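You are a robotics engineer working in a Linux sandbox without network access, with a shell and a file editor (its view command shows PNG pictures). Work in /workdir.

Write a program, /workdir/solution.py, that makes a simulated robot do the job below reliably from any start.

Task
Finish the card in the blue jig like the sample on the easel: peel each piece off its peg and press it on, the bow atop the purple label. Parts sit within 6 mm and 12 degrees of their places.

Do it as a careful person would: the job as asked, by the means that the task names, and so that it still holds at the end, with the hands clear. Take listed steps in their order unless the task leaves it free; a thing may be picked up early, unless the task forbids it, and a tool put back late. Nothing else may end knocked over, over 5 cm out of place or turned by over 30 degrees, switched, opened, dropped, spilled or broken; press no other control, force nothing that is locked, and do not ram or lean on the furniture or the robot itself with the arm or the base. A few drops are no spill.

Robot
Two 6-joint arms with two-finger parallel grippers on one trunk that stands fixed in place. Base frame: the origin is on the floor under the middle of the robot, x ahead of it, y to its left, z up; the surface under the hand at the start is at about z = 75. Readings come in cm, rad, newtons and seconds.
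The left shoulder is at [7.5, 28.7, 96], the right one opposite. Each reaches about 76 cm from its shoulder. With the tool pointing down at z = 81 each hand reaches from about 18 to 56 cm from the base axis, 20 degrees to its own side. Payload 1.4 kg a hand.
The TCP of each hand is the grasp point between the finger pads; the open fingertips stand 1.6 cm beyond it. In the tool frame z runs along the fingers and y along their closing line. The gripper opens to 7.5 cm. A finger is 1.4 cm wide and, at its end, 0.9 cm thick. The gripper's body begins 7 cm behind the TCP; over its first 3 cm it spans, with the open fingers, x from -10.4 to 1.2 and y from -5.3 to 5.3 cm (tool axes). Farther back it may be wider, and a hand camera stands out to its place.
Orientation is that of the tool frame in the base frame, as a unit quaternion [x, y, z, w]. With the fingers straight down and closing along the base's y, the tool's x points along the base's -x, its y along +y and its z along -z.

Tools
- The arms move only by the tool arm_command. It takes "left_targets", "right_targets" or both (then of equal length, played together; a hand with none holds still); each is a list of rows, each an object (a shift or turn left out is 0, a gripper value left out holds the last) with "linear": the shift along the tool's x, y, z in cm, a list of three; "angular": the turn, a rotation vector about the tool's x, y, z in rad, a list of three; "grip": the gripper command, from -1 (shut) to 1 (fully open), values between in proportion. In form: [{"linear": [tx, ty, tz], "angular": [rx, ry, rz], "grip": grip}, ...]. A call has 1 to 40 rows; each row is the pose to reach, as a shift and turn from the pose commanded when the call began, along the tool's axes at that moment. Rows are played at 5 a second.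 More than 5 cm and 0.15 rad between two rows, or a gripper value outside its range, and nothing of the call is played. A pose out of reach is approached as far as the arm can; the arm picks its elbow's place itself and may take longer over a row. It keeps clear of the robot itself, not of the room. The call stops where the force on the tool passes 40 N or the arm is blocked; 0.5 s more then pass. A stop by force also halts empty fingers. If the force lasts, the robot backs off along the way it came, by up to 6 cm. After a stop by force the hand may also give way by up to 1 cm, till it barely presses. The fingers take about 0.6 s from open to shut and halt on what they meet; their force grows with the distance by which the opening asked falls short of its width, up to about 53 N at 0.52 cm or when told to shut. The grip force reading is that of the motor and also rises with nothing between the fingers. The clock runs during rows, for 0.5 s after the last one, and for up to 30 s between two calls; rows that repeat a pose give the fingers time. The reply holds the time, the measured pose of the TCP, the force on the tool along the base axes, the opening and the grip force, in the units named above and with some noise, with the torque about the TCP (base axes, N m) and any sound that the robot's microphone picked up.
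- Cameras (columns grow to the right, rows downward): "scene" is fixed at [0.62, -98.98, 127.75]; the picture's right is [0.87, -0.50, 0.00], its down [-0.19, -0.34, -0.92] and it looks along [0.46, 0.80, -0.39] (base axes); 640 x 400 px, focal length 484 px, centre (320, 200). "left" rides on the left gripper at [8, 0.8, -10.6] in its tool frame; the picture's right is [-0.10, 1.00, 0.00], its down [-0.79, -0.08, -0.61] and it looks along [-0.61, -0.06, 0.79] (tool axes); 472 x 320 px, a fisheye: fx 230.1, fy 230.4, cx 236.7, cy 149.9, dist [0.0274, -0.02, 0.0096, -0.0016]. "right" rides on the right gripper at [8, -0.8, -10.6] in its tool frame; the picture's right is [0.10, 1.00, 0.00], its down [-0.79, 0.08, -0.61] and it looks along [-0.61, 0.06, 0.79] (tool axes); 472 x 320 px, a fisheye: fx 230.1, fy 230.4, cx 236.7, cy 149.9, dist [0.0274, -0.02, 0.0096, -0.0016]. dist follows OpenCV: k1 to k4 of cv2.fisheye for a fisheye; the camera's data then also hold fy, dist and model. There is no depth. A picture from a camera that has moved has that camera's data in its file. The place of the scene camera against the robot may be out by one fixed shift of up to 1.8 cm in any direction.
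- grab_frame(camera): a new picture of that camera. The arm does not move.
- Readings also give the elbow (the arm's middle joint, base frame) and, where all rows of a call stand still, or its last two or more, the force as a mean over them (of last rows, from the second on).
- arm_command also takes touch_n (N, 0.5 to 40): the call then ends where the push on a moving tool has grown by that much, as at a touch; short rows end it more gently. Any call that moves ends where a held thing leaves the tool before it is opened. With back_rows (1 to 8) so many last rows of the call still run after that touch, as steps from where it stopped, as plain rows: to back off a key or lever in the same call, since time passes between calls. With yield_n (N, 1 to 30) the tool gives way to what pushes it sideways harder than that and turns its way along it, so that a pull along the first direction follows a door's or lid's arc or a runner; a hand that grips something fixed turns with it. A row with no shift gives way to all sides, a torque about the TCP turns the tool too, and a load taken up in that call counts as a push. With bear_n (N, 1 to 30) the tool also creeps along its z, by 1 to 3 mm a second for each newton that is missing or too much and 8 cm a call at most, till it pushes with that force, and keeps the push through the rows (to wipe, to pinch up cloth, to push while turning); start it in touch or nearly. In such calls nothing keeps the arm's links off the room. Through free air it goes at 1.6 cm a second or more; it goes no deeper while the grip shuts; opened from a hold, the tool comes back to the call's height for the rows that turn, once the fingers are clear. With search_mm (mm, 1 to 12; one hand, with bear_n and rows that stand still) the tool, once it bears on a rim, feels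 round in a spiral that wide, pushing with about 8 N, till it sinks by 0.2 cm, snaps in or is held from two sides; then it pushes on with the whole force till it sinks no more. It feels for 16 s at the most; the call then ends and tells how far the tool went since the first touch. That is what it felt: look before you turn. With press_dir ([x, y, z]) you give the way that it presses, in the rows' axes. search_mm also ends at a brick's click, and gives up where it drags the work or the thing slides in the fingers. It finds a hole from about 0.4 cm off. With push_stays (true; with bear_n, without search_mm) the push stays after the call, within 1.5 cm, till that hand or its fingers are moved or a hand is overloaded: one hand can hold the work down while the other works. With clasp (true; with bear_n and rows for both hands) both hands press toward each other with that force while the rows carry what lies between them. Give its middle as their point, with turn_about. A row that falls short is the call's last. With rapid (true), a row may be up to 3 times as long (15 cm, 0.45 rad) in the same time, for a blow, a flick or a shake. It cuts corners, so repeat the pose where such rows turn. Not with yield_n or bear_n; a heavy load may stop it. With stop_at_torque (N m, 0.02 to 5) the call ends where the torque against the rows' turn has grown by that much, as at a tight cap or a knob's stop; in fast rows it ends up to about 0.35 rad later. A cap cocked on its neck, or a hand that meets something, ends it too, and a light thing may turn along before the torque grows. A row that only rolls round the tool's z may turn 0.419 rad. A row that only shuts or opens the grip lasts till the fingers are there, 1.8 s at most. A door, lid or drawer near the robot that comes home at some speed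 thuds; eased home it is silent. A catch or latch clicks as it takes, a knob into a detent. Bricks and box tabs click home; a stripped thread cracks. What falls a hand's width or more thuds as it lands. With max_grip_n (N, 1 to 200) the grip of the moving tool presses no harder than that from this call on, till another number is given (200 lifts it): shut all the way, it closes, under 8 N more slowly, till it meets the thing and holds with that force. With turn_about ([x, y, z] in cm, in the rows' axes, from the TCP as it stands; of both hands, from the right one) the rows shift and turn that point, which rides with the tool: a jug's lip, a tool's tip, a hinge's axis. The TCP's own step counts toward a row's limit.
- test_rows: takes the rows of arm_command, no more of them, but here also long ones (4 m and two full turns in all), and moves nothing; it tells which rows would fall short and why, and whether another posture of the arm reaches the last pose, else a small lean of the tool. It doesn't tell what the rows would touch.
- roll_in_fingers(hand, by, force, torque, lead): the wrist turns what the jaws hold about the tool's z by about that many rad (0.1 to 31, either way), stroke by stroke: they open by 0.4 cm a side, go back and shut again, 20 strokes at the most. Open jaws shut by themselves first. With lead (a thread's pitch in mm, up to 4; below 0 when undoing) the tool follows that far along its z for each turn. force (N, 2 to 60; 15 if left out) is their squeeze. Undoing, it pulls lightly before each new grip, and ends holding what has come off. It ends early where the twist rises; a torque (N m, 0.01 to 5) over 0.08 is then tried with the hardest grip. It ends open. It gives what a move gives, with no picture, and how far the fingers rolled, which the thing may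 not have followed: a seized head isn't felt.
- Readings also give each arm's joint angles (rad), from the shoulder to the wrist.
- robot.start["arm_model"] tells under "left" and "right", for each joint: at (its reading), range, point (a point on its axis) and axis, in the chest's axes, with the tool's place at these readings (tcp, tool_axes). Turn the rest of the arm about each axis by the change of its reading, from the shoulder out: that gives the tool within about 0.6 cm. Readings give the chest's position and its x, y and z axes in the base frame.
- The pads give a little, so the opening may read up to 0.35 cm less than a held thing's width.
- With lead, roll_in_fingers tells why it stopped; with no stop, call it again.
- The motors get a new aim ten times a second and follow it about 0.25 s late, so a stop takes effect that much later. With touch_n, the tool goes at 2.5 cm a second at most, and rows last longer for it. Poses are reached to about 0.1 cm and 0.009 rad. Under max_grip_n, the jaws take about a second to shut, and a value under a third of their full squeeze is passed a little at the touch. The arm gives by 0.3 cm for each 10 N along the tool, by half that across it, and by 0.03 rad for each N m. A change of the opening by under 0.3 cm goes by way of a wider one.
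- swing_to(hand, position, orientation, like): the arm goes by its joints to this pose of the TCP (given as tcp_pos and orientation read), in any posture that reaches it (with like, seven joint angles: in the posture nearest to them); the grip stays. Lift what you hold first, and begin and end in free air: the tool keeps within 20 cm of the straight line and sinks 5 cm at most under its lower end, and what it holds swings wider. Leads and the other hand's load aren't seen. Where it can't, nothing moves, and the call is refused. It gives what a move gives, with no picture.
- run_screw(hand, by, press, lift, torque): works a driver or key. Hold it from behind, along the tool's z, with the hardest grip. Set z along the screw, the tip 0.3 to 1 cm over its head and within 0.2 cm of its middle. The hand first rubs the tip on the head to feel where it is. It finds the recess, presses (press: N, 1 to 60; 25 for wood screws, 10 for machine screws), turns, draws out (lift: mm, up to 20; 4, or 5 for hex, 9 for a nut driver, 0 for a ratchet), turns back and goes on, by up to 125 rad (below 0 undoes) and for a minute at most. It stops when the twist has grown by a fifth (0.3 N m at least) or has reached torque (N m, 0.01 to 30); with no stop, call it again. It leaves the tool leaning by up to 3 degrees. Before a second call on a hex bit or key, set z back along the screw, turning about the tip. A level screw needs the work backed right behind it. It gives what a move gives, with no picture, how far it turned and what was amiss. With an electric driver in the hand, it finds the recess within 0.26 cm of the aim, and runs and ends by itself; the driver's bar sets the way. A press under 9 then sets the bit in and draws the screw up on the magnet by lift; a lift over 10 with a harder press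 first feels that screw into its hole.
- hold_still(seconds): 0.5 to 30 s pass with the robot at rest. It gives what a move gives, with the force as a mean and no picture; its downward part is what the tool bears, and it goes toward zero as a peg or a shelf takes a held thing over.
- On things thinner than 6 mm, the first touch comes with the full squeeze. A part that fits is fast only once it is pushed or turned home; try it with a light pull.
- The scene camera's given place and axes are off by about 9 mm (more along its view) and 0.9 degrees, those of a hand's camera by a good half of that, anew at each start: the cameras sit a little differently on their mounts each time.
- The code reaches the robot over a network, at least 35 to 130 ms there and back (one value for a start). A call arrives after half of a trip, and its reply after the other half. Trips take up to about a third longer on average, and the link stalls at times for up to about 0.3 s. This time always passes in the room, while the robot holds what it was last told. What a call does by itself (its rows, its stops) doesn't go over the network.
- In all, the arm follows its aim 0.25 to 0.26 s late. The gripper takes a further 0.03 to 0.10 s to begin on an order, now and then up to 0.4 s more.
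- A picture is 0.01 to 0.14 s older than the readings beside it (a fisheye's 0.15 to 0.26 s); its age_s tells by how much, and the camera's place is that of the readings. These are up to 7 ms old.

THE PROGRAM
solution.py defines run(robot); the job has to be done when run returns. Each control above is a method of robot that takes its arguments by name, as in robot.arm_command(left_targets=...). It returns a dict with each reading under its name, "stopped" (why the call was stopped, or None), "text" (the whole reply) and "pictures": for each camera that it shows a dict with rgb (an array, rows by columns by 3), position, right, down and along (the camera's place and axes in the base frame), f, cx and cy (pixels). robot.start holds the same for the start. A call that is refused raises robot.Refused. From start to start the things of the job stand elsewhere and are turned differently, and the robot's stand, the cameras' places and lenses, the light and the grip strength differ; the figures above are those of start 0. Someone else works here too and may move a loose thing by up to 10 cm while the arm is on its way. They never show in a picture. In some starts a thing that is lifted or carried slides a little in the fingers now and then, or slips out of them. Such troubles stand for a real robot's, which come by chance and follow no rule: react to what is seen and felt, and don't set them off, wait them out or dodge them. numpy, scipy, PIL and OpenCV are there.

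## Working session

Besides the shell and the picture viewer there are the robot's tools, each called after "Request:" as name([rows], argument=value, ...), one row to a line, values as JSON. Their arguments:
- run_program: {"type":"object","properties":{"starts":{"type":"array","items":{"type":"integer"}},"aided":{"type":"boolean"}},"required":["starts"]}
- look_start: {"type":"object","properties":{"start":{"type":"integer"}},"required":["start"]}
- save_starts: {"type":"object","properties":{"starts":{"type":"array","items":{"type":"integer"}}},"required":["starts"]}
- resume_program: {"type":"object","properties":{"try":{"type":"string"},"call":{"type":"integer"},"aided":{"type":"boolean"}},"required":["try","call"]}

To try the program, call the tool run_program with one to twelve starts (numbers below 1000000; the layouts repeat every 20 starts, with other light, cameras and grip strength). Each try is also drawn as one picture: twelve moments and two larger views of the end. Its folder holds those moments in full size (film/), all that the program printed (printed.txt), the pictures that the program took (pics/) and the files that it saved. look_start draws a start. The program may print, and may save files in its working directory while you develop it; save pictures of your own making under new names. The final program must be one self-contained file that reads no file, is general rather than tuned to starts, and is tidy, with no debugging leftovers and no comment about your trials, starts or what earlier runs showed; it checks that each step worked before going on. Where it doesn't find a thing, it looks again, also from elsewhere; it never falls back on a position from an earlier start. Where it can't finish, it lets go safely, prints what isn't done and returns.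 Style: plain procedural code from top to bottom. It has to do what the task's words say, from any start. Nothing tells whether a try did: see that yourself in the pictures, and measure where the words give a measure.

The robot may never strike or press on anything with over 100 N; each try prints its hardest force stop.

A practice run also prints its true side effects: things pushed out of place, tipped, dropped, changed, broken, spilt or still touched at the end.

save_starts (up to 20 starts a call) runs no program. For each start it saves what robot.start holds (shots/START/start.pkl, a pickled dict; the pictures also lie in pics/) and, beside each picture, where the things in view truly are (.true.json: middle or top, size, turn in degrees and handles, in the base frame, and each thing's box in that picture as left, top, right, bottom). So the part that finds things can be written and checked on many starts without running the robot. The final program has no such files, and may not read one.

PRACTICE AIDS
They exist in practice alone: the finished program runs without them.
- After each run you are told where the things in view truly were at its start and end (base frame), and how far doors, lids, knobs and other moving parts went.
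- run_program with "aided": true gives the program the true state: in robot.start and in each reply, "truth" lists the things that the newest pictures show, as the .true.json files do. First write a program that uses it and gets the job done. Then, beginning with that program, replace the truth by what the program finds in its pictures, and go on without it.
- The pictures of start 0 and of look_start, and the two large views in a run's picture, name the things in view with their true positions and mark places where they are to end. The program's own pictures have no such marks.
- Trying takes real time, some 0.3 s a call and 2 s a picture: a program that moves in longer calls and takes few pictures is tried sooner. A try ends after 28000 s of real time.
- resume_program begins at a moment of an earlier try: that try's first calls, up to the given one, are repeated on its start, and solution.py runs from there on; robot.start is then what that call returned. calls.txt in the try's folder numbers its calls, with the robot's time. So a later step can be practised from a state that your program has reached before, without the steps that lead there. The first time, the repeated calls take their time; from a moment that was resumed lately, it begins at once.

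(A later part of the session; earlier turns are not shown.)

```bash
cd /workdir && cat src/50_survey.py src/60_find.py src/70_plan.py
```

```text
# ---------------------------------------------------------------- looking round

def park(w, hand):
    travel(w, hand, inv(w["station"]) @ pose(pointing_down(0.0), [32, 38 * HANDS[hand], TABLE_Z + 22]))
    w["at_work"].discard(hand)


def take_turn(w, hand):
    """Clear the other hand away before this one works."""
    for other in w["at_work"] - {hand}:
        park(w, other)
    w["at_work"].add(hand)


def look_at(w, point, distance, earlier=(), way=-UP):
    """Look at a point from the best viewpoint of either hand, well aside from earlier views. Gives the view or None."""
    yaw, lean, ahead = (a.ravel() for a in np.meshgrid(np.radians(np.arange(0, 360, 15)), LEANS, [0.26, 0.45]))
    R = pointing_down(yaw, lean)
    sight = (R @ np.c_[-np.sin(ahead), 0 * ahead, np.cos(ahead)][..., None])[..., 0]
    eye, options = point - distance * sight, []
    cost = 3 * np.maximum(0, np.arccos(sight @ way) - 0.35) + 3 * ahead + 6 * ~in_sight(w, eye, point - [0, 1.5, 0])
    cost += 20 * ~in_sight(w, eye, point)
    for view in earlier:
        line = point - view["camera"][:3, 3]
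        cost += 10 * np.maximum(0, 0.6 - np.arccos(np.clip(sight @ line / np.linalg.norm(line), -1, 1)))
    for hand in HANDS:
        poses = pose(R, eye - R @ w["mount"][hand][:3, 3])
        turning = np.arccos(np.clip(R[:, :, 1] @ tips(w, hand)[:3, 1], -1, 1))
        total = cost + effort(w, hand, poses) + 0.25 * turning + 1.5 * (hand not in w["at_work"])
        total[headroom(w, poses, hand) < 1.2] = np.inf
        options.append((total.min(), hand, poses[total.argmin()]))
    total, hand, goal = min(options, key=lambda option: option[0])
    if total == np.inf:
        return None
    take_turn(w, hand)
    travel(w, hand, goal)
    return look(w, hand)


def fitted_station(w, views):
    """The card's frame in the base frame, such that the fingertips were where the motors read them."""
    read = np.array([read_tips(w, v["hand"], v["q"])[0][:3, 3] for v in views])
    seen = np.array([v["tips"][:3, 3] for v in views])
    a, b = ((p - p.mean(0)) @ [1, 1j, 0] for p in (read, seen))
    yaw = np.angle((a * b.conj()).sum() + np.exp(1j * heading(w["station"])))
    return flat(*(read.mean(0) - spin(yaw) @ seen.mean(0) - SAG * UP), yaw)


def find_station(w):
    """Calibrate both cameras and find the card's frame. Gives the pictures taken, or None."""
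    views = [as_view(w, hand, w["start"]) for hand in HANDS]
    for stops in FIRST_LOOKS:
        for hand, side in HANDS.items():
            for x, y, yaw in stops:
                glide(w, hand, pose(pointing_down(side * yaw), [x, side * y, TABLE_Z + 21]), 4.0)
                rest(w, hand)
                views.append(snap(w, hand))
        if not all([calibrate_mount(w, hand, [v for v in views if v["hand"] == hand]) for hand in HANDS]):
            continue
        guesses = [guess_station(w, view) for view in views]
        order = np.argsort([-guess[0] for guess in guesses])
        w["station"], first = guesses[order[0]][1], views[order[0]]
        if place_view(w, first)["agree"] >= 200:
            for _ in range(2):
                w["station"] = fitted_station(w, [v for v in views if v.get("agree", 0) >= 100])
                w["fit"] = {hand: blank_fit() for hand in HANDS}
                for index in order:
                    place_view(w, views[index])
            if all(w["fit"][hand]["views"] for hand in HANDS):
                return views
        w["station"], w["fit"] = np.eye(4), {hand: blank_fit() for hand in HANDS}
    return None


def easel_match(w, views, easels):
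    """For each pose of the easel, how well the views show the sample on it (up to 1)."""
    rim = along_rim(box(*PLATES[0][2]), 1.0)
    marks = [("yellow", 0.4, oval(*PIECES["moon"][4][:2], 2.6, 2.6)[::4], 0.4),
             ("orange", 0.4, oval(*PIECES["banner"][4][:2], 1.8, 0.5)[::4], 0.2),
             ("dark", 0.0, 0.88 * rim, 0.4), ("dark", 0.0, 1.08 * rim, -0.4)]
    face, score = easels @ pose(turn([SAMPLE_SLOPE, 0, 0]), SAMPLE_MIDDLE), 0
    for colour, height, points, weight in marks:
        points, seen, shown = carry(face, np.c_[points, np.full(len(points), height)]), 0, 2
        for view in views:
            pixels = project(view, view["camera"], points)
            seen += sample(cv2.GaussianBlur(colour_maps(w, view)[colour], (0, 0), 2) * view["free"], pixels).sum(1)
            shown += sample(view["free"], pixels).sum(1)
        score += weight * seen / shown
    return score


def find_easel(w):
    """Find where the easel stands, so that the hands can work beside it."""
    views, best = [], np.array([-17.0, 3.0, -0.1])
    for way in [(0, 0.45, -0.89), (0.2, 0.3, -0.93), (-0.3, 0.5, -0.81), (0, 0.1, -0.99)]:
        views += filter(None, [look_at(w, np.array([*best[:2], 7.0]), 24, way=np.array(way))])
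        found = np.array([-18.0, 5.0, -0.1])
        for step, counts in [(1.0, (8, 14, 10)), (0.25, (4, 4, 4))]:
            offsets = np.stack(np.meshgrid(*(np.arange(-n, n + 1) for n in counts)), -1).reshape(-1, 3)
            x, y, yaw = (found + step * offsets * [1, 1, 0.08]).T
            match = easel_match(w, views, flat(x, y, 0, yaw))
            found = np.c_[x, y, yaw][np.argmax(match)]
        if np.max(match) > 0.2 and np.linalg.norm(found - best) < 1.0:
            w["easel"] = flat(found[0], found[1], 0, found[2])
            break
        best = found
    draw_maps(w)


def new_world(robot):
    return {"robot": robot, "start": robot.start, "reading": robot.start, "station": np.eye(4), "mount": {},
            "edges": station_edges(), "fit": {hand: blank_fit() for hand in HANDS},
            "easel": None, "load": {}, "at_work": set(HANDS), "searched": {}, "pieces": {name: new_piece(name) for name in PIECES}}



# ---------------------------------------------------------------- finding the pieces

LOOSE, LEVEL = (0.3, 0.3, 0.3, 1.0, 1.0, 1.0), (1e-4, 1e-4, 0.3, 0.6, 0.6, 1e-3)


def upright(views, piece, T):
    """The pose turned so that the piece's lettering reads right."""
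    if piece["name"] not in LETTERING:
        return T
    poses = T @ flat(0, 0, 0, np.radians(np.arange(0, 360, 2 if piece["name"] in ROUND else 180)))
    return poses[sum(lettering_match(view, piece, poses) for view in views).argmax()]


def bedded(w, views, piece, T):
    """The pose, laid flat if the piece lies on level ground."""
    under = height_at(obstacles(w, piece), carry(T, piece["outline"] * np.linspace(0, 0.85, 6)[:, None, None]))
    level, borne = under.max() + piece["face"], np.mean(under > under.max() - 0.05)
    if borne > 0.5 and -0.3 < T[2, 3] - level < 0.16 and T[2, 2] > (0.94 if borne > 0.9 or piece["name"] == "bow" else 0.993):
        return fit_piece(w, views, piece, flat(T[0, 3], T[1, 3], level, heading(T)), LEVEL)[0]
    return T


def recognise(w, views, piece, areas):
    """The pose of a piece from all the views that show it within the areas (middle, reach), and those views."""
    spots = [(*spot(w, view, piece, *area), view) for view in views for area in areas]
    for score, T, view in sorted(spots, key=lambda found: -found[0])[:3]:
        if score < 0.3:
            break
        T, shown, match = fit_piece(w, [view], piece, T, LOOSE[:5] + (0.3,))
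        if shown[0] > 0.5 and match[0] > 0.8:
            T, shown, match = fit_piece(w, views, piece, T, LOOSE)
            good = [v for v, s, m in zip(views, shown, match) if s > 0.5 and m > 0.8]
            if good and len(good) < len(views):
                T = fit_piece(w, good, piece, T, LOOSE)[0]
            if good:
                return upright(good, piece, bedded(w, good, piece, T)), good
    return None, []


def find_missing(w, views):
    """Look through the views for the pieces whose places are not known."""
    areas = [((20, 6, 0.7), (32, 19)), ((22, 0, PEG_TOP + 0.4), (9, 6))]
    for piece in w["pieces"].values():
        if piece["pose"] is None:
            piece["pose"] = recognise(w, views, piece, areas)[0]
    redraw(w)
    return all(piece["pose"] is not None for piece in w["pieces"].values())


def search(w):
    """Look over the work area until every piece is found."""
    views = []
    for x, y in SURVEY:
        point = np.array([x, y, 0.0])
        view = look_at(w, point, 24, w["searched"].setdefault((x, y), []))
        if view:
            w["searched"][x, y].append({"camera": view["camera"]})
            views.append(view)
            if find_missing(w, views[-2:]):
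                return


def keep_track(w, views, but):
    """Forget the places of pieces that the views show to be gone, and look for them in the same views."""
    for piece in w["pieces"].values():
        if piece is not but and piece["pose"] is not None and not piece["pressed"]:
            T, shown, match = fit_piece(w, views, piece, piece["pose"], LOOSE)
            if (match[shown > 0.5] > 0.8).sum() > 1:
                piece["pose"] = bedded(w, views, piece, T)
            elif (shown > 0.8).any() and not (match > 0.7).any():
                piece["pose"] = None
    find_missing(w, views)


def measure(w, piece):
    """Measure a piece from two sides. False if it is not where it was thought to be."""
    point, views = piece["pose"][:3, 3], []
    for _ in range(4):
        view = look_at(w, point, 17.5, views)
        if view is None:
            break
        views.append(view)
        piece["pose"], good = recognise(w, views[-3:], piece, [(point, (3, 3))])
        if len(good) > 1 or (not good and len(views) > 1):
            break
        point = point if piece["pose"] is None else piece["pose"][:3, 3]
    found = bool(views) and piece["pose"] is not None
    if views:
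        keep_track(w, views[-2:], piece)
    return found


# ---------------------------------------------------------------- planning a grasp

def rise(heights, poses, gaps):
    """How far the poses must rise for the fingers to be free at all these gaps."""
    return np.max([-clearance(heights, poses, finger_points(g)).min(-1) for g in gaps], 0).clip(0)


def grasps(piece, at, heights):
    """The ways to grip a piece at a pose: tool pose, width, opening and cost."""
    frames, widths, costs = piece["grips"]
    tilted = at[2, 2] < 0.995
    index, lean, along, spare = (a.ravel() for a in np.meshgrid(np.arange(len(frames)), LEANS,
                                                                [1, 0] if tilted else [1], [1.3, 0.7]))
    frames, width = at @ frames[index], widths[index]
    slope = np.arcsin(frames[:, 2, 1])
    R = spin(np.arctan2(-frames[:, 0, 1], frames[:, 1, 1])) @ turn(np.outer(slope * along, [1, 0, 0])) @ pointing_down(0, lean)
    corner = 0.45 * np.clip(lean / 0.35, -1, 1)
    underside = frames[:, :3, 3] - piece["face"] * at[:3, 2]
    poses = pose(R, underside - corner[:, None] * R[:, :, 0] - 0.2 * UP)
    skewed = width / 2 * np.abs(np.sin(slope)) * (1 - along)
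    poses[:, 2, 3] -= skewed
    opening = np.minimum(width + spare, FULL_GAP)
    lift = rise(heights, poses, [opening, width])
    poses[:, 2, 3] += lift
    bite = piece["thick"] + 0.2 - np.maximum(0, lift - 0.2 * np.abs(np.sin(lean)))
    cost = costs[index] + 3 * np.abs(lean) + 1.0 * (spare < 1) + 12 * np.maximum(0, 0.4 - bite) + 3 * skewed + 2 * np.abs(slope)
    keep = bite > 0.24
    return {"pose": poses[keep], "width": width[keep], "opening": opening[keep], "cost": cost[keep]}


def releases(w, hand, held, width, places, heights):
    """For each hold (the piece in the tool's axes) and each place: the tool's pose, the fall left, and the cost."""
    poses = places @ inv(held)[:, None]
    width = np.broadcast_to(width[:, None], poses.shape[:2])
    fall = rise(heights, poses, [width, width + 0.7])
    poses[..., 2, 3] += fall
    return poses, fall, effort(w, hand, poses) + 4 * fall + 20 * np.maximum(0, fall - 0.6)


def goals(piece):
    return piece["goal"] @ flat(0, 0, 0, np.radians(np.arange(0, 360, 20 if piece["name"] == "moon" else 360)))


def waiting_places(w, piece, heights):
    """Free, level places beside the card where a piece can be gripped anew, and the cost of going on from each."""
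    radius = np.linalg.norm(piece["outline"], axis=1).max() + 1.5
    points = lattice(np.arange(9, 42.0), np.arange(-8, 19.0)).reshape(-1, 3)
    around = height_at(heights, points[:, None] + np.concatenate([np.c_[oval(0, 0, r, r), np.zeros(48)]
                                                                  for r in np.linspace(0, radius, 8)]))
    points[:, 2] = around.max(1) + piece["face"]
    points = points[(np.ptp(around, axis=1) < 0.05) & (around.max(1) < 0.7)]
    spots = []
    for point in points[np.argsort(np.linalg.norm(carry(w["station"], points)[:, :2] - [36, 0], axis=1))]:
        if len(spots) < 8 and all(np.linalg.norm(point - other) > 5 for other in spots):
            spots.append(point)
    places = np.array([flat(*point, yaw) for point in spots for yaw in np.radians(np.arange(0, 360, 30))]).reshape(-1, 4, 4)
    level = flat(0, 0, piece["face"])
    ways = grasps(piece, level, np.zeros(MAP_SHAPE))
    held, onward = inv(ways["pose"]) @ level, 14 + 0.1 * places[:, 0, 3]
    for hand in HANDS:
        cost = ways["cost"] + releases(w, hand, held, ways["width"], goals(piece), heights)[2].min(1)
        for i in np.argsort(cost)[:8]:
            if cost[i] < 14:
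                onward = np.minimum(onward, cost[i] + effort(w, hand, places @ inv(held[i])))
    return places, onward


def best_delivery(w, piece, options, heights, ready):
    """Among options (hand, holds, widths, costs), the cheapest way to the goal or else to a waiting place."""
    best = {"cost": np.inf}
    for final in (True, False) if ready else (False,):
        if best["cost"] < 7:
            break
        places, onward = (goals(piece), 0) if final else waiting_places(w, piece, heights)
        for hand, held, width, cost in options:
            order = np.argsort(cost)[:1500 // max(1, len(places))]
            order = order[cost[order] < np.inf]
            if len(order) and len(places):
                poses, fall, total = releases(w, hand, held[order], width[order], places, heights)
                total += cost[order, None] + onward + (0 if final else 4)
                total[fall > (0.75 if final else 1.5)] = np.inf
                i, j = np.unravel_index(total.argmin(), total.shape)
                if total[i, j] < best["cost"]:
                    best = {"cost": total[i, j], "hand": hand, "index": order[i], "place": places[j], "final": final,
                            "fall": fall[i, j]}
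    return best if best["cost"] < np.inf else None


def choose_grasp(w, piece, ready):
    """The hand and the grasp that bring a piece nearest to its goal, or None."""
    heights = widened(obstacles(w, piece), 0.15)
    ways = grasps(piece, piece["pose"], heights)
    if not len(ways["cost"]):
        return None
    options = []
    for hand in HANDS:
        cost = ways["cost"] + effort(w, hand, ways["pose"])
        for failed_hand, failed in piece["failed"]:
            miss = difference(ways["pose"], failed)
            alike = (np.linalg.norm(miss[:, :3], axis=1) < 0.4) & (np.linalg.norm(miss[:, 3:], axis=1) < 1.5)
            cost += 3 * alike * (hand == failed_hand)
        options.append((hand, inv(ways["pose"]) @ piece["pose"], ways["width"], cost))
    best = best_delivery(w, piece, options, heights, ready)
    return best and dict(best, **{key: values[best["index"]] for key, values in ways.items() if key != "cost"})
```

```bash
cd /workdir && cat src/80_act.py src/logbot.py src/tilt.py; cat build.sh sub.py lay.py
```

```text
# ---------------------------------------------------------------- taking, laying and pressing

def lift(w, hand, height, step=0.6):
    return glide(w, hand, above(w, hand, tips(w, hand), height), step)


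def back_off(w, hand):
    """Rise clear of the work and open the hand."""
    w["load"].pop(hand, None)
    lift(w, hand, 3.2)
    set_gap(w, hand, FULL_GAP)


def touch_down(w, hand, goal):
    """Sink to a pose until the tool is there or bears on something. Gives how far above the pose it rests."""
    for _ in range(5):
        stopped = glide(w, hand, raised(goal, -0.1), 0.2)
        height, push = tips(w, hand)[2, 3] - goal[2, 3], bearing(w, hand)
        if stopped or height < 0.02 or push > (4 if height < 0.15 else 9):
            break
    return height


def hover_over(w, hand, piece, grasp):
    """Come down over a piece in stages, aiming anew at each. Gives the grasp's pose, or None if the piece is not there."""
    goal = grasp["pose"]
    if not travel(w, hand, above(w, hand, goal, 3.2)):
        return None
    set_gap(w, hand, grasp["opening"])
    for height in (1.5, 0.8):
        view = look(w, hand)
        T, shown, match = fit_piece(w, [view], piece, piece["pose"], LEVEL)
        if match[0] < 0.75 or np.linalg.norm(T[:3, 3] - piece["pose"][:3, 3]) > 0.6:
            return None
        goal, piece["pose"] = T @ inv(piece["pose"]) @ goal, T
        glide(w, hand, above(w, hand, goal, height), 0.6)
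    return goal if settle(w, hand, above(w, hand, goal, 0.7)) else None


def load_points(piece, held):
    return carry(held, piece["outline"] * [[[1]], [[0.5]]] - piece["face"] * UP).reshape(-1, 3)


def in_hand(w, hand, piece, held):
    """The held piece in the tool's axes, as the hand's camera sees it; None if it is gone."""
    view = look(w, hand)
    if not holds(w, hand):
        return None
    T, shown, match = fit_piece(w, [view], piece, view["tips"] @ held, (0.03, 0.03, 0.3, 0.6, 0.6, 0.03), (0.5, 0.25, 0.12))
    if piece["name"] == "label":
        T = upright([view], piece, T)
    if match[0] > 0.7:
        held = inv(view["tips"]) @ T
    w["load"][hand] = load_points(piece, held)
    return held


def pick(w, piece, grasp):
    """Grip a piece and lift it. Gives its pose in the tool's axes, or None."""
    hand = grasp["hand"]
    take_turn(w, hand)
    goal = hover_over(w, hand, piece, grasp)
    if goal is not None and touch_down(w, hand, goal) < 0.2:
        set_gap(w, hand, 0, GRIP_N)
        if 0.4 * grasp["width"] < gap(w, hand) < grasp["width"] + 0.5:
            held = inv(tips(w, hand)) @ piece["pose"]
            w["load"][hand] = load_points(piece, held)
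            lift(w, hand, 2.2, 0.4)
            held = in_hand(w, hand, piece, held)
            if held is not None:
                return held
        set_gap(w, hand, grasp["opening"])
    piece["failed"].append((hand, grasp["pose"]))
    back_off(w, hand)
    return None


def put_down(w, hand, piece, held, way):
    """Carry the piece to a place, set it down there and let go. False if it could not be brought there."""
    place = raised(way["place"], way["fall"])
    if not travel(w, hand, above(w, hand, place @ inv(held), 2.0)):
        return False
    for height in (1.0, 0.55):
        held = in_hand(w, hand, piece, held)
        if held is None:
            return False
        glide(w, hand, above(w, hand, place @ inv(held), height), 0.5)
    if not settle(w, hand, above(w, hand, place @ inv(held), 0.5)):
        return False
    touch_down(w, hand, raised(place @ inv(held), 0.12))
    for _ in range(3):
        if bearing(w, hand) > 2.5:
            lift(w, hand, 0.1)
    set_gap(w, hand, gap(w, hand) + 0.8)
    piece["pose"] = raised(tips(w, hand) @ held, -way["fall"])
    return True


def move_piece(w, piece, ready):
    """Take a piece to its goal if it is ready for it and in reach, or else to a waiting place."""
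    grasp = choose_grasp(w, piece, ready)
    if grasp is None:
        return
    held, hand = pick(w, piece, grasp), grasp["hand"]
    if held is None:
        return
    origin, piece["pose"] = piece["pose"], None
    redraw(w)
    heights = widened(obstacles(w), 0.15)
    option = (hand, held[None], np.array([gap(w, hand) + 0.1]), np.zeros(1))
    ways = [best_delivery(w, piece, [option], heights, ready), {"place": origin, "fall": 0.0}]
    if not any(way and holds(w, hand) and put_down(w, hand, piece, held, way) for way in ways) and holds(w, hand):
        touch_down(w, hand, raised(tips(w, hand), 0.3 - headroom(w, tips(w, hand), hand)))
        set_gap(w, hand, gap(w, hand) + 0.8)
    if piece["pose"] is None:
        T = tips(w, hand) @ held
        piece["pose"] = flat(T[0, 3], T[1, 3], height_at(heights, T[:3, 3]) + piece["face"], heading(T))
    back_off(w, hand)
    redraw(w)


def misplacement(piece):
    """How far a piece is from its goal: cm and degrees."""
    miss = difference(piece["pose"], piece["goal"])
    return np.linalg.norm(miss[3:]), np.degrees(np.linalg.norm(miss[:2 if piece["name"] == "moon" else 3]))


def press(w, piece):
    """Press a piece on with the shut fingertips. True if they bore on it."""
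    top = piece["pose"][:3, 3] + (piece["thick"] - piece["face"]) * UP
    yaw, lean = (a.ravel() for a in np.meshgrid(np.radians(np.arange(0, 360, 15)), LEANS[1:-1]))
    R = pointing_down(yaw, lean)
    poses = pose(R, top - 0.45 * np.clip(lean / 0.35, -1, 1)[:, None] * R[:, :, 0])
    costs = {hand: effort(w, hand, poses) + 4 * np.abs(lean) + 2 * (hand not in w["at_work"]) for hand in HANDS}
    hand = min(HANDS, key=lambda hand: costs[hand].min())
    goal = poses[costs[hand].argmin()]
    take_turn(w, hand)
    if not travel(w, hand, above(w, hand, goal, 2.5)):
        return False
    look(w, hand)
    set_gap(w, hand, 0.1, 10)
    glide(w, hand, raised(goal, 1.0), 0.6)
    bore = settle(w, hand, raised(goal, 0.6)) and touch_down(w, hand, goal) < 0.35
    if bore:
        down = tips(w, hand)[:3, :3].T @ -UP
        bore = not command(w, hand, [{}] * 20, bear_n=PRESS_N, press_dir=down.tolist())
    back_off(w, hand)
    return bore


def in_the_way(piece, other):
    """Whether the other piece lies on the piece's goal or within a finger's width of it."""
    goal = carry(piece["goal"], piece["outline"])[:, None, :2] + oval(0, 0, 1.2, 1.2)
    outline = carry(other["pose"], other["outline"])[:, :2]
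    return cv2.intersectConvexConvex(cv2.convexHull(np.float32(goal).reshape(-1, 2)), np.float32(outline))[0] > 0


def next_piece(w):
    """The piece to work on, and whether its goal is ready for it."""
    pieces = w["pieces"]
    loose = [p for p in pieces.values() if not p["pressed"] and p["pose"] is not None and p["tries"] < TRIES]
    for piece in loose:
        if all(pieces[name]["pressed"] for name in piece["base"]):
            blocking = [p for p in loose if p is not piece and in_the_way(piece, p)]
            if not blocking or misplacement(piece)[0] < 0.5:
                return piece, True
            first = blocking[0]
            return first, not first["base"] and not any(p is not first and in_the_way(first, p) for p in loose)
    return None, False


def check_card(w):
    """Look the pressed pieces over again; those out of place are to be done anew. True if all are in place."""
    views = []
    for _ in range(2):
        views += filter(None, [look_at(w, np.array([0, 0.5, 1.2]), 21, views)])
    for piece in w["pieces"].values():
        if piece["pressed"] and views:
            T, shown, match = fit_piece(w, views, piece, piece["pose"], LEVEL)
            piece["pose"] = upright(views, piece, T)
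            distance, angle = misplacement(piece)
            if match.max() < 0.6:
                piece["pose"] = None
            piece["pressed"] = match.max() > 0.6 and distance < 0.5 and angle < 10
    return all(piece["pressed"] for piece in w["pieces"].values())


def finish_card(w):
    searches = 0
    while True:
        if any(piece["pose"] is None for piece in w["pieces"].values()) and searches < 6:
            searches += 1
            search(w)
        piece, ready = next_piece(w)
        if piece is None:
            if check_card(w) or (next_piece(w)[0] is None and searches >= 6):
                return
            searches += next_piece(w)[0] is None
            continue
        piece["tries"] += 1
        if not measure(w, piece):
            continue
        distance, angle = misplacement(piece)
        slack = 1 if piece["tries"] < 6 else 1.5
        if ready and distance < 0.3 * slack and angle < 6 * slack:
            piece["pressed"] = press(w, piece)
        else:
            move_piece(w, piece, ready)


def run(robot):
    w = new_world(robot)
    if find_station(w):
        draw_maps(w)
        find_easel(w)
        finish_card(w)
        for hand in sorted(w["at_work"]):
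            park(w, hand)
    left = [name for name, piece in w["pieces"].items() if not piece["pressed"]]
    print("Not done: " + ", ".join(left) if left else "All six pieces are pressed on in their places.")

import pickle, sys, time, functools, traceback
NAMES={'moon':'moon sticker','label':'round label sticker','pumpkin':'pumpkin sticker','bat':'bat sticker','banner':'banner sticker','bow':'ribbon bow','easel':'sample easel'}
np.set_printoptions(precision=2,suppress=True,linewidth=220)
def say(*a):
    with open('log.txt','a') as f: print(*a,file=f)
def show(T):
    if T is None: return 'None'
    return '(%.2f %.2f %.2f y%.0f t%.0f)'%(*T[:3,3],np.degrees(heading(T)),np.degrees(np.arccos(min(1,abs(T[2,2])))))
class LogBot:
    def __init__(s,robot):
        s.r=robot; s.truth={}; s.n=0; s.upd(robot.start); s.w=None
    def upd(s,r):
        for t in r.get('truth') or []: s.truth[t['name']]=t
    def true(s,n):
        t=s.truth.get(NAMES[n]); c=s.truth.get('bare black card')
        if not t or not c: return ''
        p=np.array(t['centre'])-c['centre']
        return 'true(%.1f %.1f %.1f y%.0f t%.0f)'%(-p[1],p[0],t['centre'][2]-75,(t['yaw']+270)%360-180,t['tilt'])
    def __getattr__(s,k): return getattr(s.r,k)
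    def grab_frame(s,**k):
        r=s.r.grab_frame(**k); s.n+=1; s.upd(r); return r
    def hold_still(s,**k):
        r=s.r.hold_still(**k); s.n+=1; return r
    def arm_command(s,**k):
        r=s.r.arm_command(**k); s.n+=1; s.upd(r); h='left' if 'left_targets' in k else 'right'; rows=k[h+'_targets']
        extra=[l for l in r['text'].split('\n') if l and not l.startswith(('left_','right_','t:','chest','left joints','right joints','truth'))]
        q=np.array(r[h+'_joint angles']); T=true_tips(s.w,h,q)[0] if s.w else np.eye(4)
        say('    #%d'%s.n,h[0],'n%d'%len(rows),np.array(rows[-1].get('linear',[])),*['%s=%s'%(a[:5],b) for a,b in k.items() if 'targets' not in a and 'dir' not in a],'->',show(T),'F',np.round(r.get(h+'_mean force',r[h+'_contact_force'])).astype(int),'gap',r[h+'_finger_gap'],r[h+'_gripper_force'],(r['stopped'] or '')[:40],str(extra)[:200] if extra else '')
        return r
def wrap(name,before=None,after=None):
    f=globals()[name]
    def g(*a,**k):
        if before: before(*a,**k)
        r=f(*a,**k)
        if after: after(r,*a,**k)
        return r
    globals()[name]=g
VIEWS=[]
def _view(v,w,*a):
    v['n']=w['robot'].n
    say('   look #%d'%v['n'],v['hand'][0],'agree %d/%d'%(v['agree'],v['enough']),show(v['tips']),'rest',w['fit'][v['hand']]['rest']*[57,57,57,1,1,1])
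    VIEWS.append({k:(x.astype(np.uint8) if k=='free' else x) for k,x in v.items() if k not in('image','maps')})
_new=new_world
def new_world(robot):
    global WORLD
    bot=LogBot(robot); WORLD=w=_new(bot); bot.w=w; return w
wrap('look',None,_view)
wrap('find_station',None,lambda r,w:say('STATION',show(w['station']),r and [v['agree'] for v in r]))
wrap('find_easel',None,lambda r,w:say('EASEL',show(w['easel']),w['robot'].true('easel')))
wrap('search',lambda w:say('SEARCH',[n for n,p in w['pieces'].items() if p['pose'] is None]),lambda r,w:[say('  found',n,show(p['pose']),w['robot'].true(n)) for n,p in w['pieces'].items() if not p['pressed']])
wrap('measure',None,lambda r,w,p:say('MEASURE',p['name'],'try',p['tries'],r,show(p['pose']),w['robot'].true(p['name']),'miss %.2f %.0f'%misplacement(p) if r else '','#%d'%w['robot'].n))
wrap('choose_grasp',None,lambda g,w,p,ready:say('GRASP',p['name'],'ready',ready,g and '%s cost %.1f final %d fall %.2f w %.1f/%.1f lean %d %s'%(g['hand'],g['cost'],g['final'],g['fall'],g['width'],g['opening'],np.degrees(np.arcsin(-g['pose'][2,0])),show(g['pose']))))
wrap('hover_over',None,lambda r,w,h,p,g:say('  hover',show(r),show(p['pose']),w['robot'].true(p['name'])))
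wrap('touch_down',None,lambda r,*a:say('  touch %.2f'%r))
wrap('in_hand',None,lambda r,w,h,p,held:say('  held',show(held),'->',show(r),'gap',gap(w,h),'at',show(None if r is None else tips(w,h)@r),w['robot'].true(p['name'])))
wrap('pick',None,lambda r,w,p,g:say('PICK',p['name'],'ok' if r is not None else 'FAILED','#%d'%w['robot'].n))
wrap('put_down',lambda w,h,p,held,way:say('  put to',show(way['place']),'fall %.2f'%way['fall']),lambda r,w,h,p,*a:say('PUT',p['name'],'ok' if r else 'FAILED',show(p['pose']),'#%d'%w['robot'].n))
wrap('press',None,lambda r,w,p:say('PRESS',p['name'],r,'#%d'%w['robot'].n))
wrap('travel',None,lambda r,w,h,g:r or say('  TRAVEL FAILED',h,show(g)))
wrap('check_card',None,lambda r,w:[say('CHECK',n,p['pressed'],show(p['pose']),w['robot'].true(n)) for n,p in w['pieces'].items()])
_fit=fit_piece
def fit_piece(w,views,piece,prior,spread,*a):
    r=_fit(w,views,piece,prior,spread,*a)
    if spread[0]<0.1 and len(views)==1: say('   fit',piece['name'],show(r[0]),r[1],r[2])
    return r
_run=run
def run(robot):
    t0=time.time()
    try: _run(robot)
    except BaseException: say('CRASH',traceback.format_exc()); raise
    finally:
        w=WORLD; say('END calls',w['robot'].n,'t',w['reading']['t'],'real %.0f'%(time.time()-t0))
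        pickle.dump(dict(views=VIEWS,**{k:w[k] for k in ('station','mount','fit','easel')},start={k:v for k,v in robot.start.items() if k!='pictures'}),open('views.pkl','wb'))
def allt(w,tag): 
    t=w['robot'].truth; c=t['bare black card']
    say(tag,'card',c['centre'],c['tilt'],*['%s d%.1f t%d'%(n,np.linalg.norm(np.array(t[NAMES[n]]['centre'])-c['centre']),t[NAMES[n]]['tilt']) for n in PIECES])
_fin=finish_card
def finish_card(w):
    _fin(w); moon=w['pieces']['moon']
    for attempt in range(4):
        g=choose_grasp(w,moon,True); hand=g['hand']; take_turn(w,hand); goal=hover_over(w,hand,moon,g)
        allt(w,'BEFORE')
        touch_down(w,hand,raised(goal,0.2)); set_gap(w,hand,6.3); set_gap(w,hand,0,2); w['robot'].hold_still(seconds=2); set_gap(w,hand,0,18)
        lift(w,hand,1.5,0.2); snap(w,hand); allt(w,'LIFTED')
        if w['robot'].truth['bare black card']['centre'][2]>76.3: break
        touch_down(w,hand,raised(goal,0.3)); set_gap(w,hand,6.8); back_off(w,hand); measure(w,w['pieces']['bow']); press(w,w['pieces']['bow']); measure(w,moon)
    else: return
    lift(w,hand,18,0.8); T=tips(w,hand); best=None
    for a in np.radians(np.arange(0,360,20)):
        for x in (6,12,18):
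            for y in (-4,2,8,14):
                G=pose(turn(np.radians(80)*np.array([np.cos(a),np.sin(a),0]))@T[:3,:3],[x,y,24]); r=joints_for(w,hand,G)[1]
                if best is None or r>best[0]: best=(r,G,a)
    say('TILT',best[0]); G=best[1]; a=best[2]
    glide(w,hand,pose(T[:3,:3],G[:3,3]),1.0)
    for d in (30,45,60,70,80):
        glide(w,hand,pose(turn(np.radians(d)*np.array([np.cos(a),np.sin(a),0]))@T[:3,:3],G[:3,3])); w['robot'].hold_still(seconds=2); snap(w,hand); w['robot'].grab_frame(camera='scene'); allt(w,'TILT%d'%d)
    w['at_work']=set()
#!/bin/bash
cd /workdir; cat src/[0-9]*.py $( [ -n "$1" ] && echo src/logbot.py src/$1.py ) > solution.py; python -m py_compile solution.py
def sub(f,a,b):
    s=open(f).read(); assert s.count(a)==1,(f,a,s.count(a)); open(f,'w').write(s.replace(a,b))
def cut(f,a,b,new):
    s=open(f).read(); assert s.count(a)==1,(f,a,s.count(a)); i=s.index(a); j=s.index(b,i+len(a)) if b else len(s); open(f,'w').write(s[:i]+new+s[j:])
exec(open('/workdir/off.py').read())
import json
MODEL=pickle.load(open('/workdir/runs/020_start0/easel.pkl','rb'))['start']['arm_model']
def layout(s):
    st=pickle.load(open(f'/workdir/shots/{s}/start.pkl','rb'))
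    st.update(arm_model=MODEL); T={}
    for f in glob.glob(f'/workdir/shots/{s}/pics/*.true.json'):
        for t in json.load(open(f))['things']: T[t['name']]=t
    c=T['bare black card']['centre']; W=flat(c[0],c[1],75,-np.pi/2)
    w=dict(start=st,reading=st,station=raised(W,-SAG),fit={h:blank_fit() for h in HANDS},load={},pieces={n:new_piece(n) for n in PIECES},at_work=set(),truth=T,W=W)
    def P(k): 
        t=T[k]; p=carry(inv(W),np.array([t['centre']]))[0]; return p,np.radians(t['yaw']+90),np.radians(t['tilt'])
    p,y,_=P('sample easel'); w['easel']=flat(p[0]-0.1,p[1],0,y)
    w['true']={n:P(k) for n,k in NAMES.items() if k in T}
    draw_maps(w); return w
```

View /workdir/start0/pics/000_scene.png

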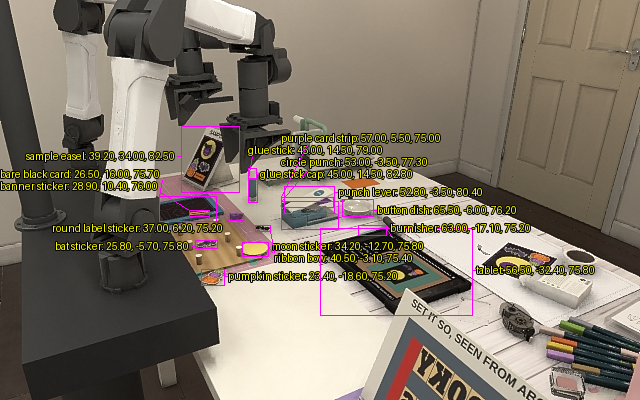

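```bash
cd /workdir && ls runs/028_start12 runs/028_start12/film | head -40; grep -E '^[A-Z]' runs/028_start12/log.txt | cut -c1-200
```

```text
runs/028_start12:
calls.txt
film
film.png
log.txt
pics
printed.txt
solution.py
views.pkl

runs/028_start12/film:
00_0s.png
01_49s.png
02_91s.png
03_138s.png
04_210s.png
05_303s.png
06_423s.png
07_591s.png
08_816s.png
09_955s.png
10_997s.png
11_1004s.png
STATION (41.62 16.32 74.48 y-90 t0) [542, 588, 453, 430, 527, 456]
EASEL (-17.00 9.50 0.00 y-33 t0) true(-16.8 9.6 7.5 y-34 t0)
SEARCH ['bat', 'banner', 'pumpkin', 'moon', 'label', 'bow']
MEASURE bat try 1 True (20.35 11.19 0.40 y-135 t0) true(20.3 11.2 0.2 y-135 t0) miss 22.52 135 #32
GRASP bat ready True right cost 3.9 final 1 fall 0.00 w 2.8/4.1 lean 29 (20.64 11.45 0.33 y-135 t30)
PICK bat ok #46
PUT bat FAILED None #47
MEASURE bat try 2 True (9.32 3.30 0.73 y-75 t15) true(9.3 3.3 0.5 y-75 t14) miss 8.95 76 #55
GRASP bat ready True left cost 1.1 final 1 fall 0.00 w 4.8/6.1 lean 14 (9.65 3.37 0.43 y-164 t15)
PICK bat ok #69
PUT bat ok (2.20 -1.99 1.18 y-0 t0) #78
MEASURE bat try 3 True (1.93 -1.92 1.20 y-0 t0) true(2.0 -2.0 1.0 y0 t0) miss 0.11 0 #86
PRESS bat True #96
MEASURE banner try 1 False (6.83 -2.95 0.71 y-61 t16) true(7.4 -2.9 0.8 y109 t24)  #103
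MEASURE banner try 2 True (7.46 -2.87 0.88 y109 t22) true(7.4 -2.9 0.8 y109 t24) miss 5.78 111 #110
GRASP banner ready True left cost 5.4 final 1 fall 0.32 w 1.6/2.3 lean 14 (6.84 -1.43 0.85 y-74 t25)
PICK banner ok #124
PUT banner ok (2.07 -4.81 1.23 y-0 t0) #133
MEASURE banner try 3 True (1.85 -4.81 1.20 y-0 t0) true(1.9 -4.8 1.0 y0 t0) miss 0.20 0 #141
PRESS banner True #151
MEASURE pumpkin try 1 True (35.79 -0.05 0.40 y-87 t0) true(35.8 -0.1 0.2 y-87 t0) miss 38.58 87 #158
GRASP pumpkin ready True right cost 8.7 final 1 fall 0.40 w 3.9/5.2 lean 29 (34.73 -0.06 0.33 y-163 t30)
PICK pumpkin FAILED #176
MEASURE pumpkin try 2 False (46.52 4.42 0.40 y-33 t0) true(46.6 4.4 0.2 y-33 t0)  #182
MEASURE pumpkin try 3 True (46.69 4.12 0.80 y-33 t3) true(46.6 4.4 0.2 y-33 t0) miss 49.88 33 #188
GRASP pumpkin ready True right cost 7.8 final 1 fall 0.29 w 5.8/7.1 lean 29 (46.39 4.41 0.43 y-47 t30)
PICK pumpkin FAILED #204
MEASURE pumpkin try 4 True (46.96 4.95 0.95 y-32 t2) true(46.9 5.1 0.2 y-33 t0) miss 50.28 32 #210
GRASP pumpkin ready True right cost 8.9 final 1 fall 0.30 w 5.8/7.1 lean 29 (46.64 5.17 0.57 y-33 t30)
PICK pumpkin FAILED #224
MEASURE pumpkin try 5 False (42.95 8.15 0.90 y40 t1) true(42.8 8.3 0.2 y40 t0)  #230
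MEASURE pumpkin try 6 True (42.92 8.18 0.83 y40 t1) true(42.8 8.3 0.2 y40 t0) miss 46.97 40 #236
GRASP pumpkin ready True right cost 10.1 final 0 fall 0.20 w 5.8/7.1 lean 0 (42.91 8.19 0.23 y-140 t1)
PICK pumpkin ok #249
PUT pumpkin ok (36.86 6.05 0.55 y-150 t0) #260
MEASURE pumpkin try 7 True (36.63 5.95 0.40 y-150 t0) true(36.6 5.9 0.2 y-150 t0) miss 40.34 150 #268
GRASP pumpkin ready True right cost 4.8 final 1 fall 0.00 w 5.8/7.1 lean 29 (36.97 6.14 0.33 y-150 t30)
PICK pumpkin ok #282
PUT pumpkin ok (-2.69 -3.03 1.30 y0 t1) #291
SEARCH ['label']
MEASURE pumpkin try 8 True (-2.69 -3.21 1.20 y-1 t0) true(-2.7 -3.2 1.0 y-1 t0) miss 0.06 1 #303
PRESS pumpkin True #313
MEASURE moon try 1 True (13.91 -8.43 0.91 y0 t11) true(13.9 -8.4 0.7 y104 t10) miss 18.00 11 #319
GRASP moon ready True left cost 1.0 final 1 fall 0.12 w 5.9/7.2 lean 0 (13.90 -8.35 0.52 y-75 t2)
PICK moon ok #332
PUT moon ok (0.16 3.19 1.18 y-120 t0) #341
MEASURE moon try 2 True (0.08 3.22 1.20 y-0 t0) true(0.1 3.2 1.0 y-14 t0) miss 0.08 0 #349
PRESS moon True #361
MEASURE label try 1 True (13.40 11.19 0.40 y-148 t0) true(13.4 11.2 0.2 y-147 t0) miss 15.34 148 #367
GRASP label ready True left cost 3.1 final 1 fall 0.00 w 3.6/4.3 lean 29 (13.78 11.31 0.33 y-163 t30)
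PICK label ok #380
PUT label ok (0.42 2.99 1.63 y-0 t0) #389
MEASURE label try 2 True (0.57 2.79 1.60 y0 t0) true(0.6 2.8 1.4 y2 t0) miss 0.11 0 #397
PRESS label True #407
MEASURE bow try 1 True (20.08 -1.25 0.86 y-0 t23) true(20.1 -1.2 1.0 y0 t0) miss 20.20 23 #413
GRASP bow ready True left cost 1.8 final 1 fall 0.00 w 3.4/4.7 lean 29 (20.08 -0.57 0.98 y-90 t30)
PICK bow ok #428
PUT bow ok (0.67 3.83 1.95 y-0 t0) #442
MEASURE bow try 2 True (0.82 3.57 1.88 y12 t0) true(0.8 3.6 2.0 y12 t0) miss 0.36 12 #450
GRASP bow ready True left cost 0.2 final 1 fall 0.00 w 3.4/4.7 lean 0 (0.78 3.77 1.60 y-78 t0)
PICK bow ok #464
PUT bow ok (0.56 3.77 1.86 y-0 t0) #474
MEASURE bow try 3 True (0.63 3.65 1.88 y-1 t0) true(0.7 3.7 2.0 y-1 t0) miss 0.19 1 #482
PRESS bow True #495
CHECK bat True (2.01 -1.93 1.20 y-0 t0) true(2.0 -2.0 1.0 y0 t0)
CHECK banner True (1.87 -4.84 1.20 y0 t0) true(1.9 -4.9 1.0 y0 t0)
CHECK pumpkin True (-2.63 -3.18 1.20 y-1 t0) true(-2.6 -3.2 1.0 y-1 t0)
CHECK moon True (0.13 3.18 1.20 y-0 t0) true(0.2 3.2 1.0 y-14 t0)
CHECK label True (0.66 2.86 1.60 y-8 t0) true(0.7 2.9 1.4 y-9 t0)
CHECK bow True (0.61 3.60 1.88 y-1 t0) true(0.7 3.6 2.0 y-1 t0)
GRASP moon ready True left cost 0.0 final 1 fall 0.00 w 5.9/7.2 lean 0 (0.13 3.18 0.80 y-105 t0)
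BEFORE card [41.5, 16.0, 75.7] 0 bat d2.8 t0 banner d5.3 t0 pumpkin d4.1 t0 moon d3.2 t0 label d3.1 t0 bow d3.9 t0
LIFTED card [41.4, 16.1, 77.0] 0 bat d2.8 t0 banner d5.2 t0 pumpkin d4.1 t0 moon d3.2 t0 label d3.1 t0 bow d3.9 t0
TILT 0.6313452067987962
TILT30 card [52.1, 12.2, 75.7] 5 bat d2.8 t5 banner d4.9 t5 pumpkin d4.1 t5 moon d27.9 t43 label d28.5 t43 bow d28.8 t43
TILT45 card [52.1, 12.2, 75.7] 5 bat d2.8 t5 banner d4.9 t5 pumpkin d4.1 t5 moon d27.1 t55 label d27.7 t55 bow d27.8 t55
TILT60 card [52.1, 12.2, 75.7] 5 bat d2.8 t5 banner d4.9 t5 pumpkin d4.1 t5 moon d27.6 t70 label d28.0 t70 bow d27.9 t70
TILT70 card [52.1, 12.2, 75.7] 5 bat d2.8 t5 banner d4.9 t5 pumpkin d4.1 t5 moon d27.7 t80 label d28.2 t80 bow d27.9 t80
TILT80 card [52.1, 12.2, 75.7] 5 bat d2.8 t5 banner d4.9 t5 pumpkin d4.1 t5 moon d27.8 t89 label d28.1 t89 bow d27.7 t89
END calls 539 t 1001.7 real 754
```

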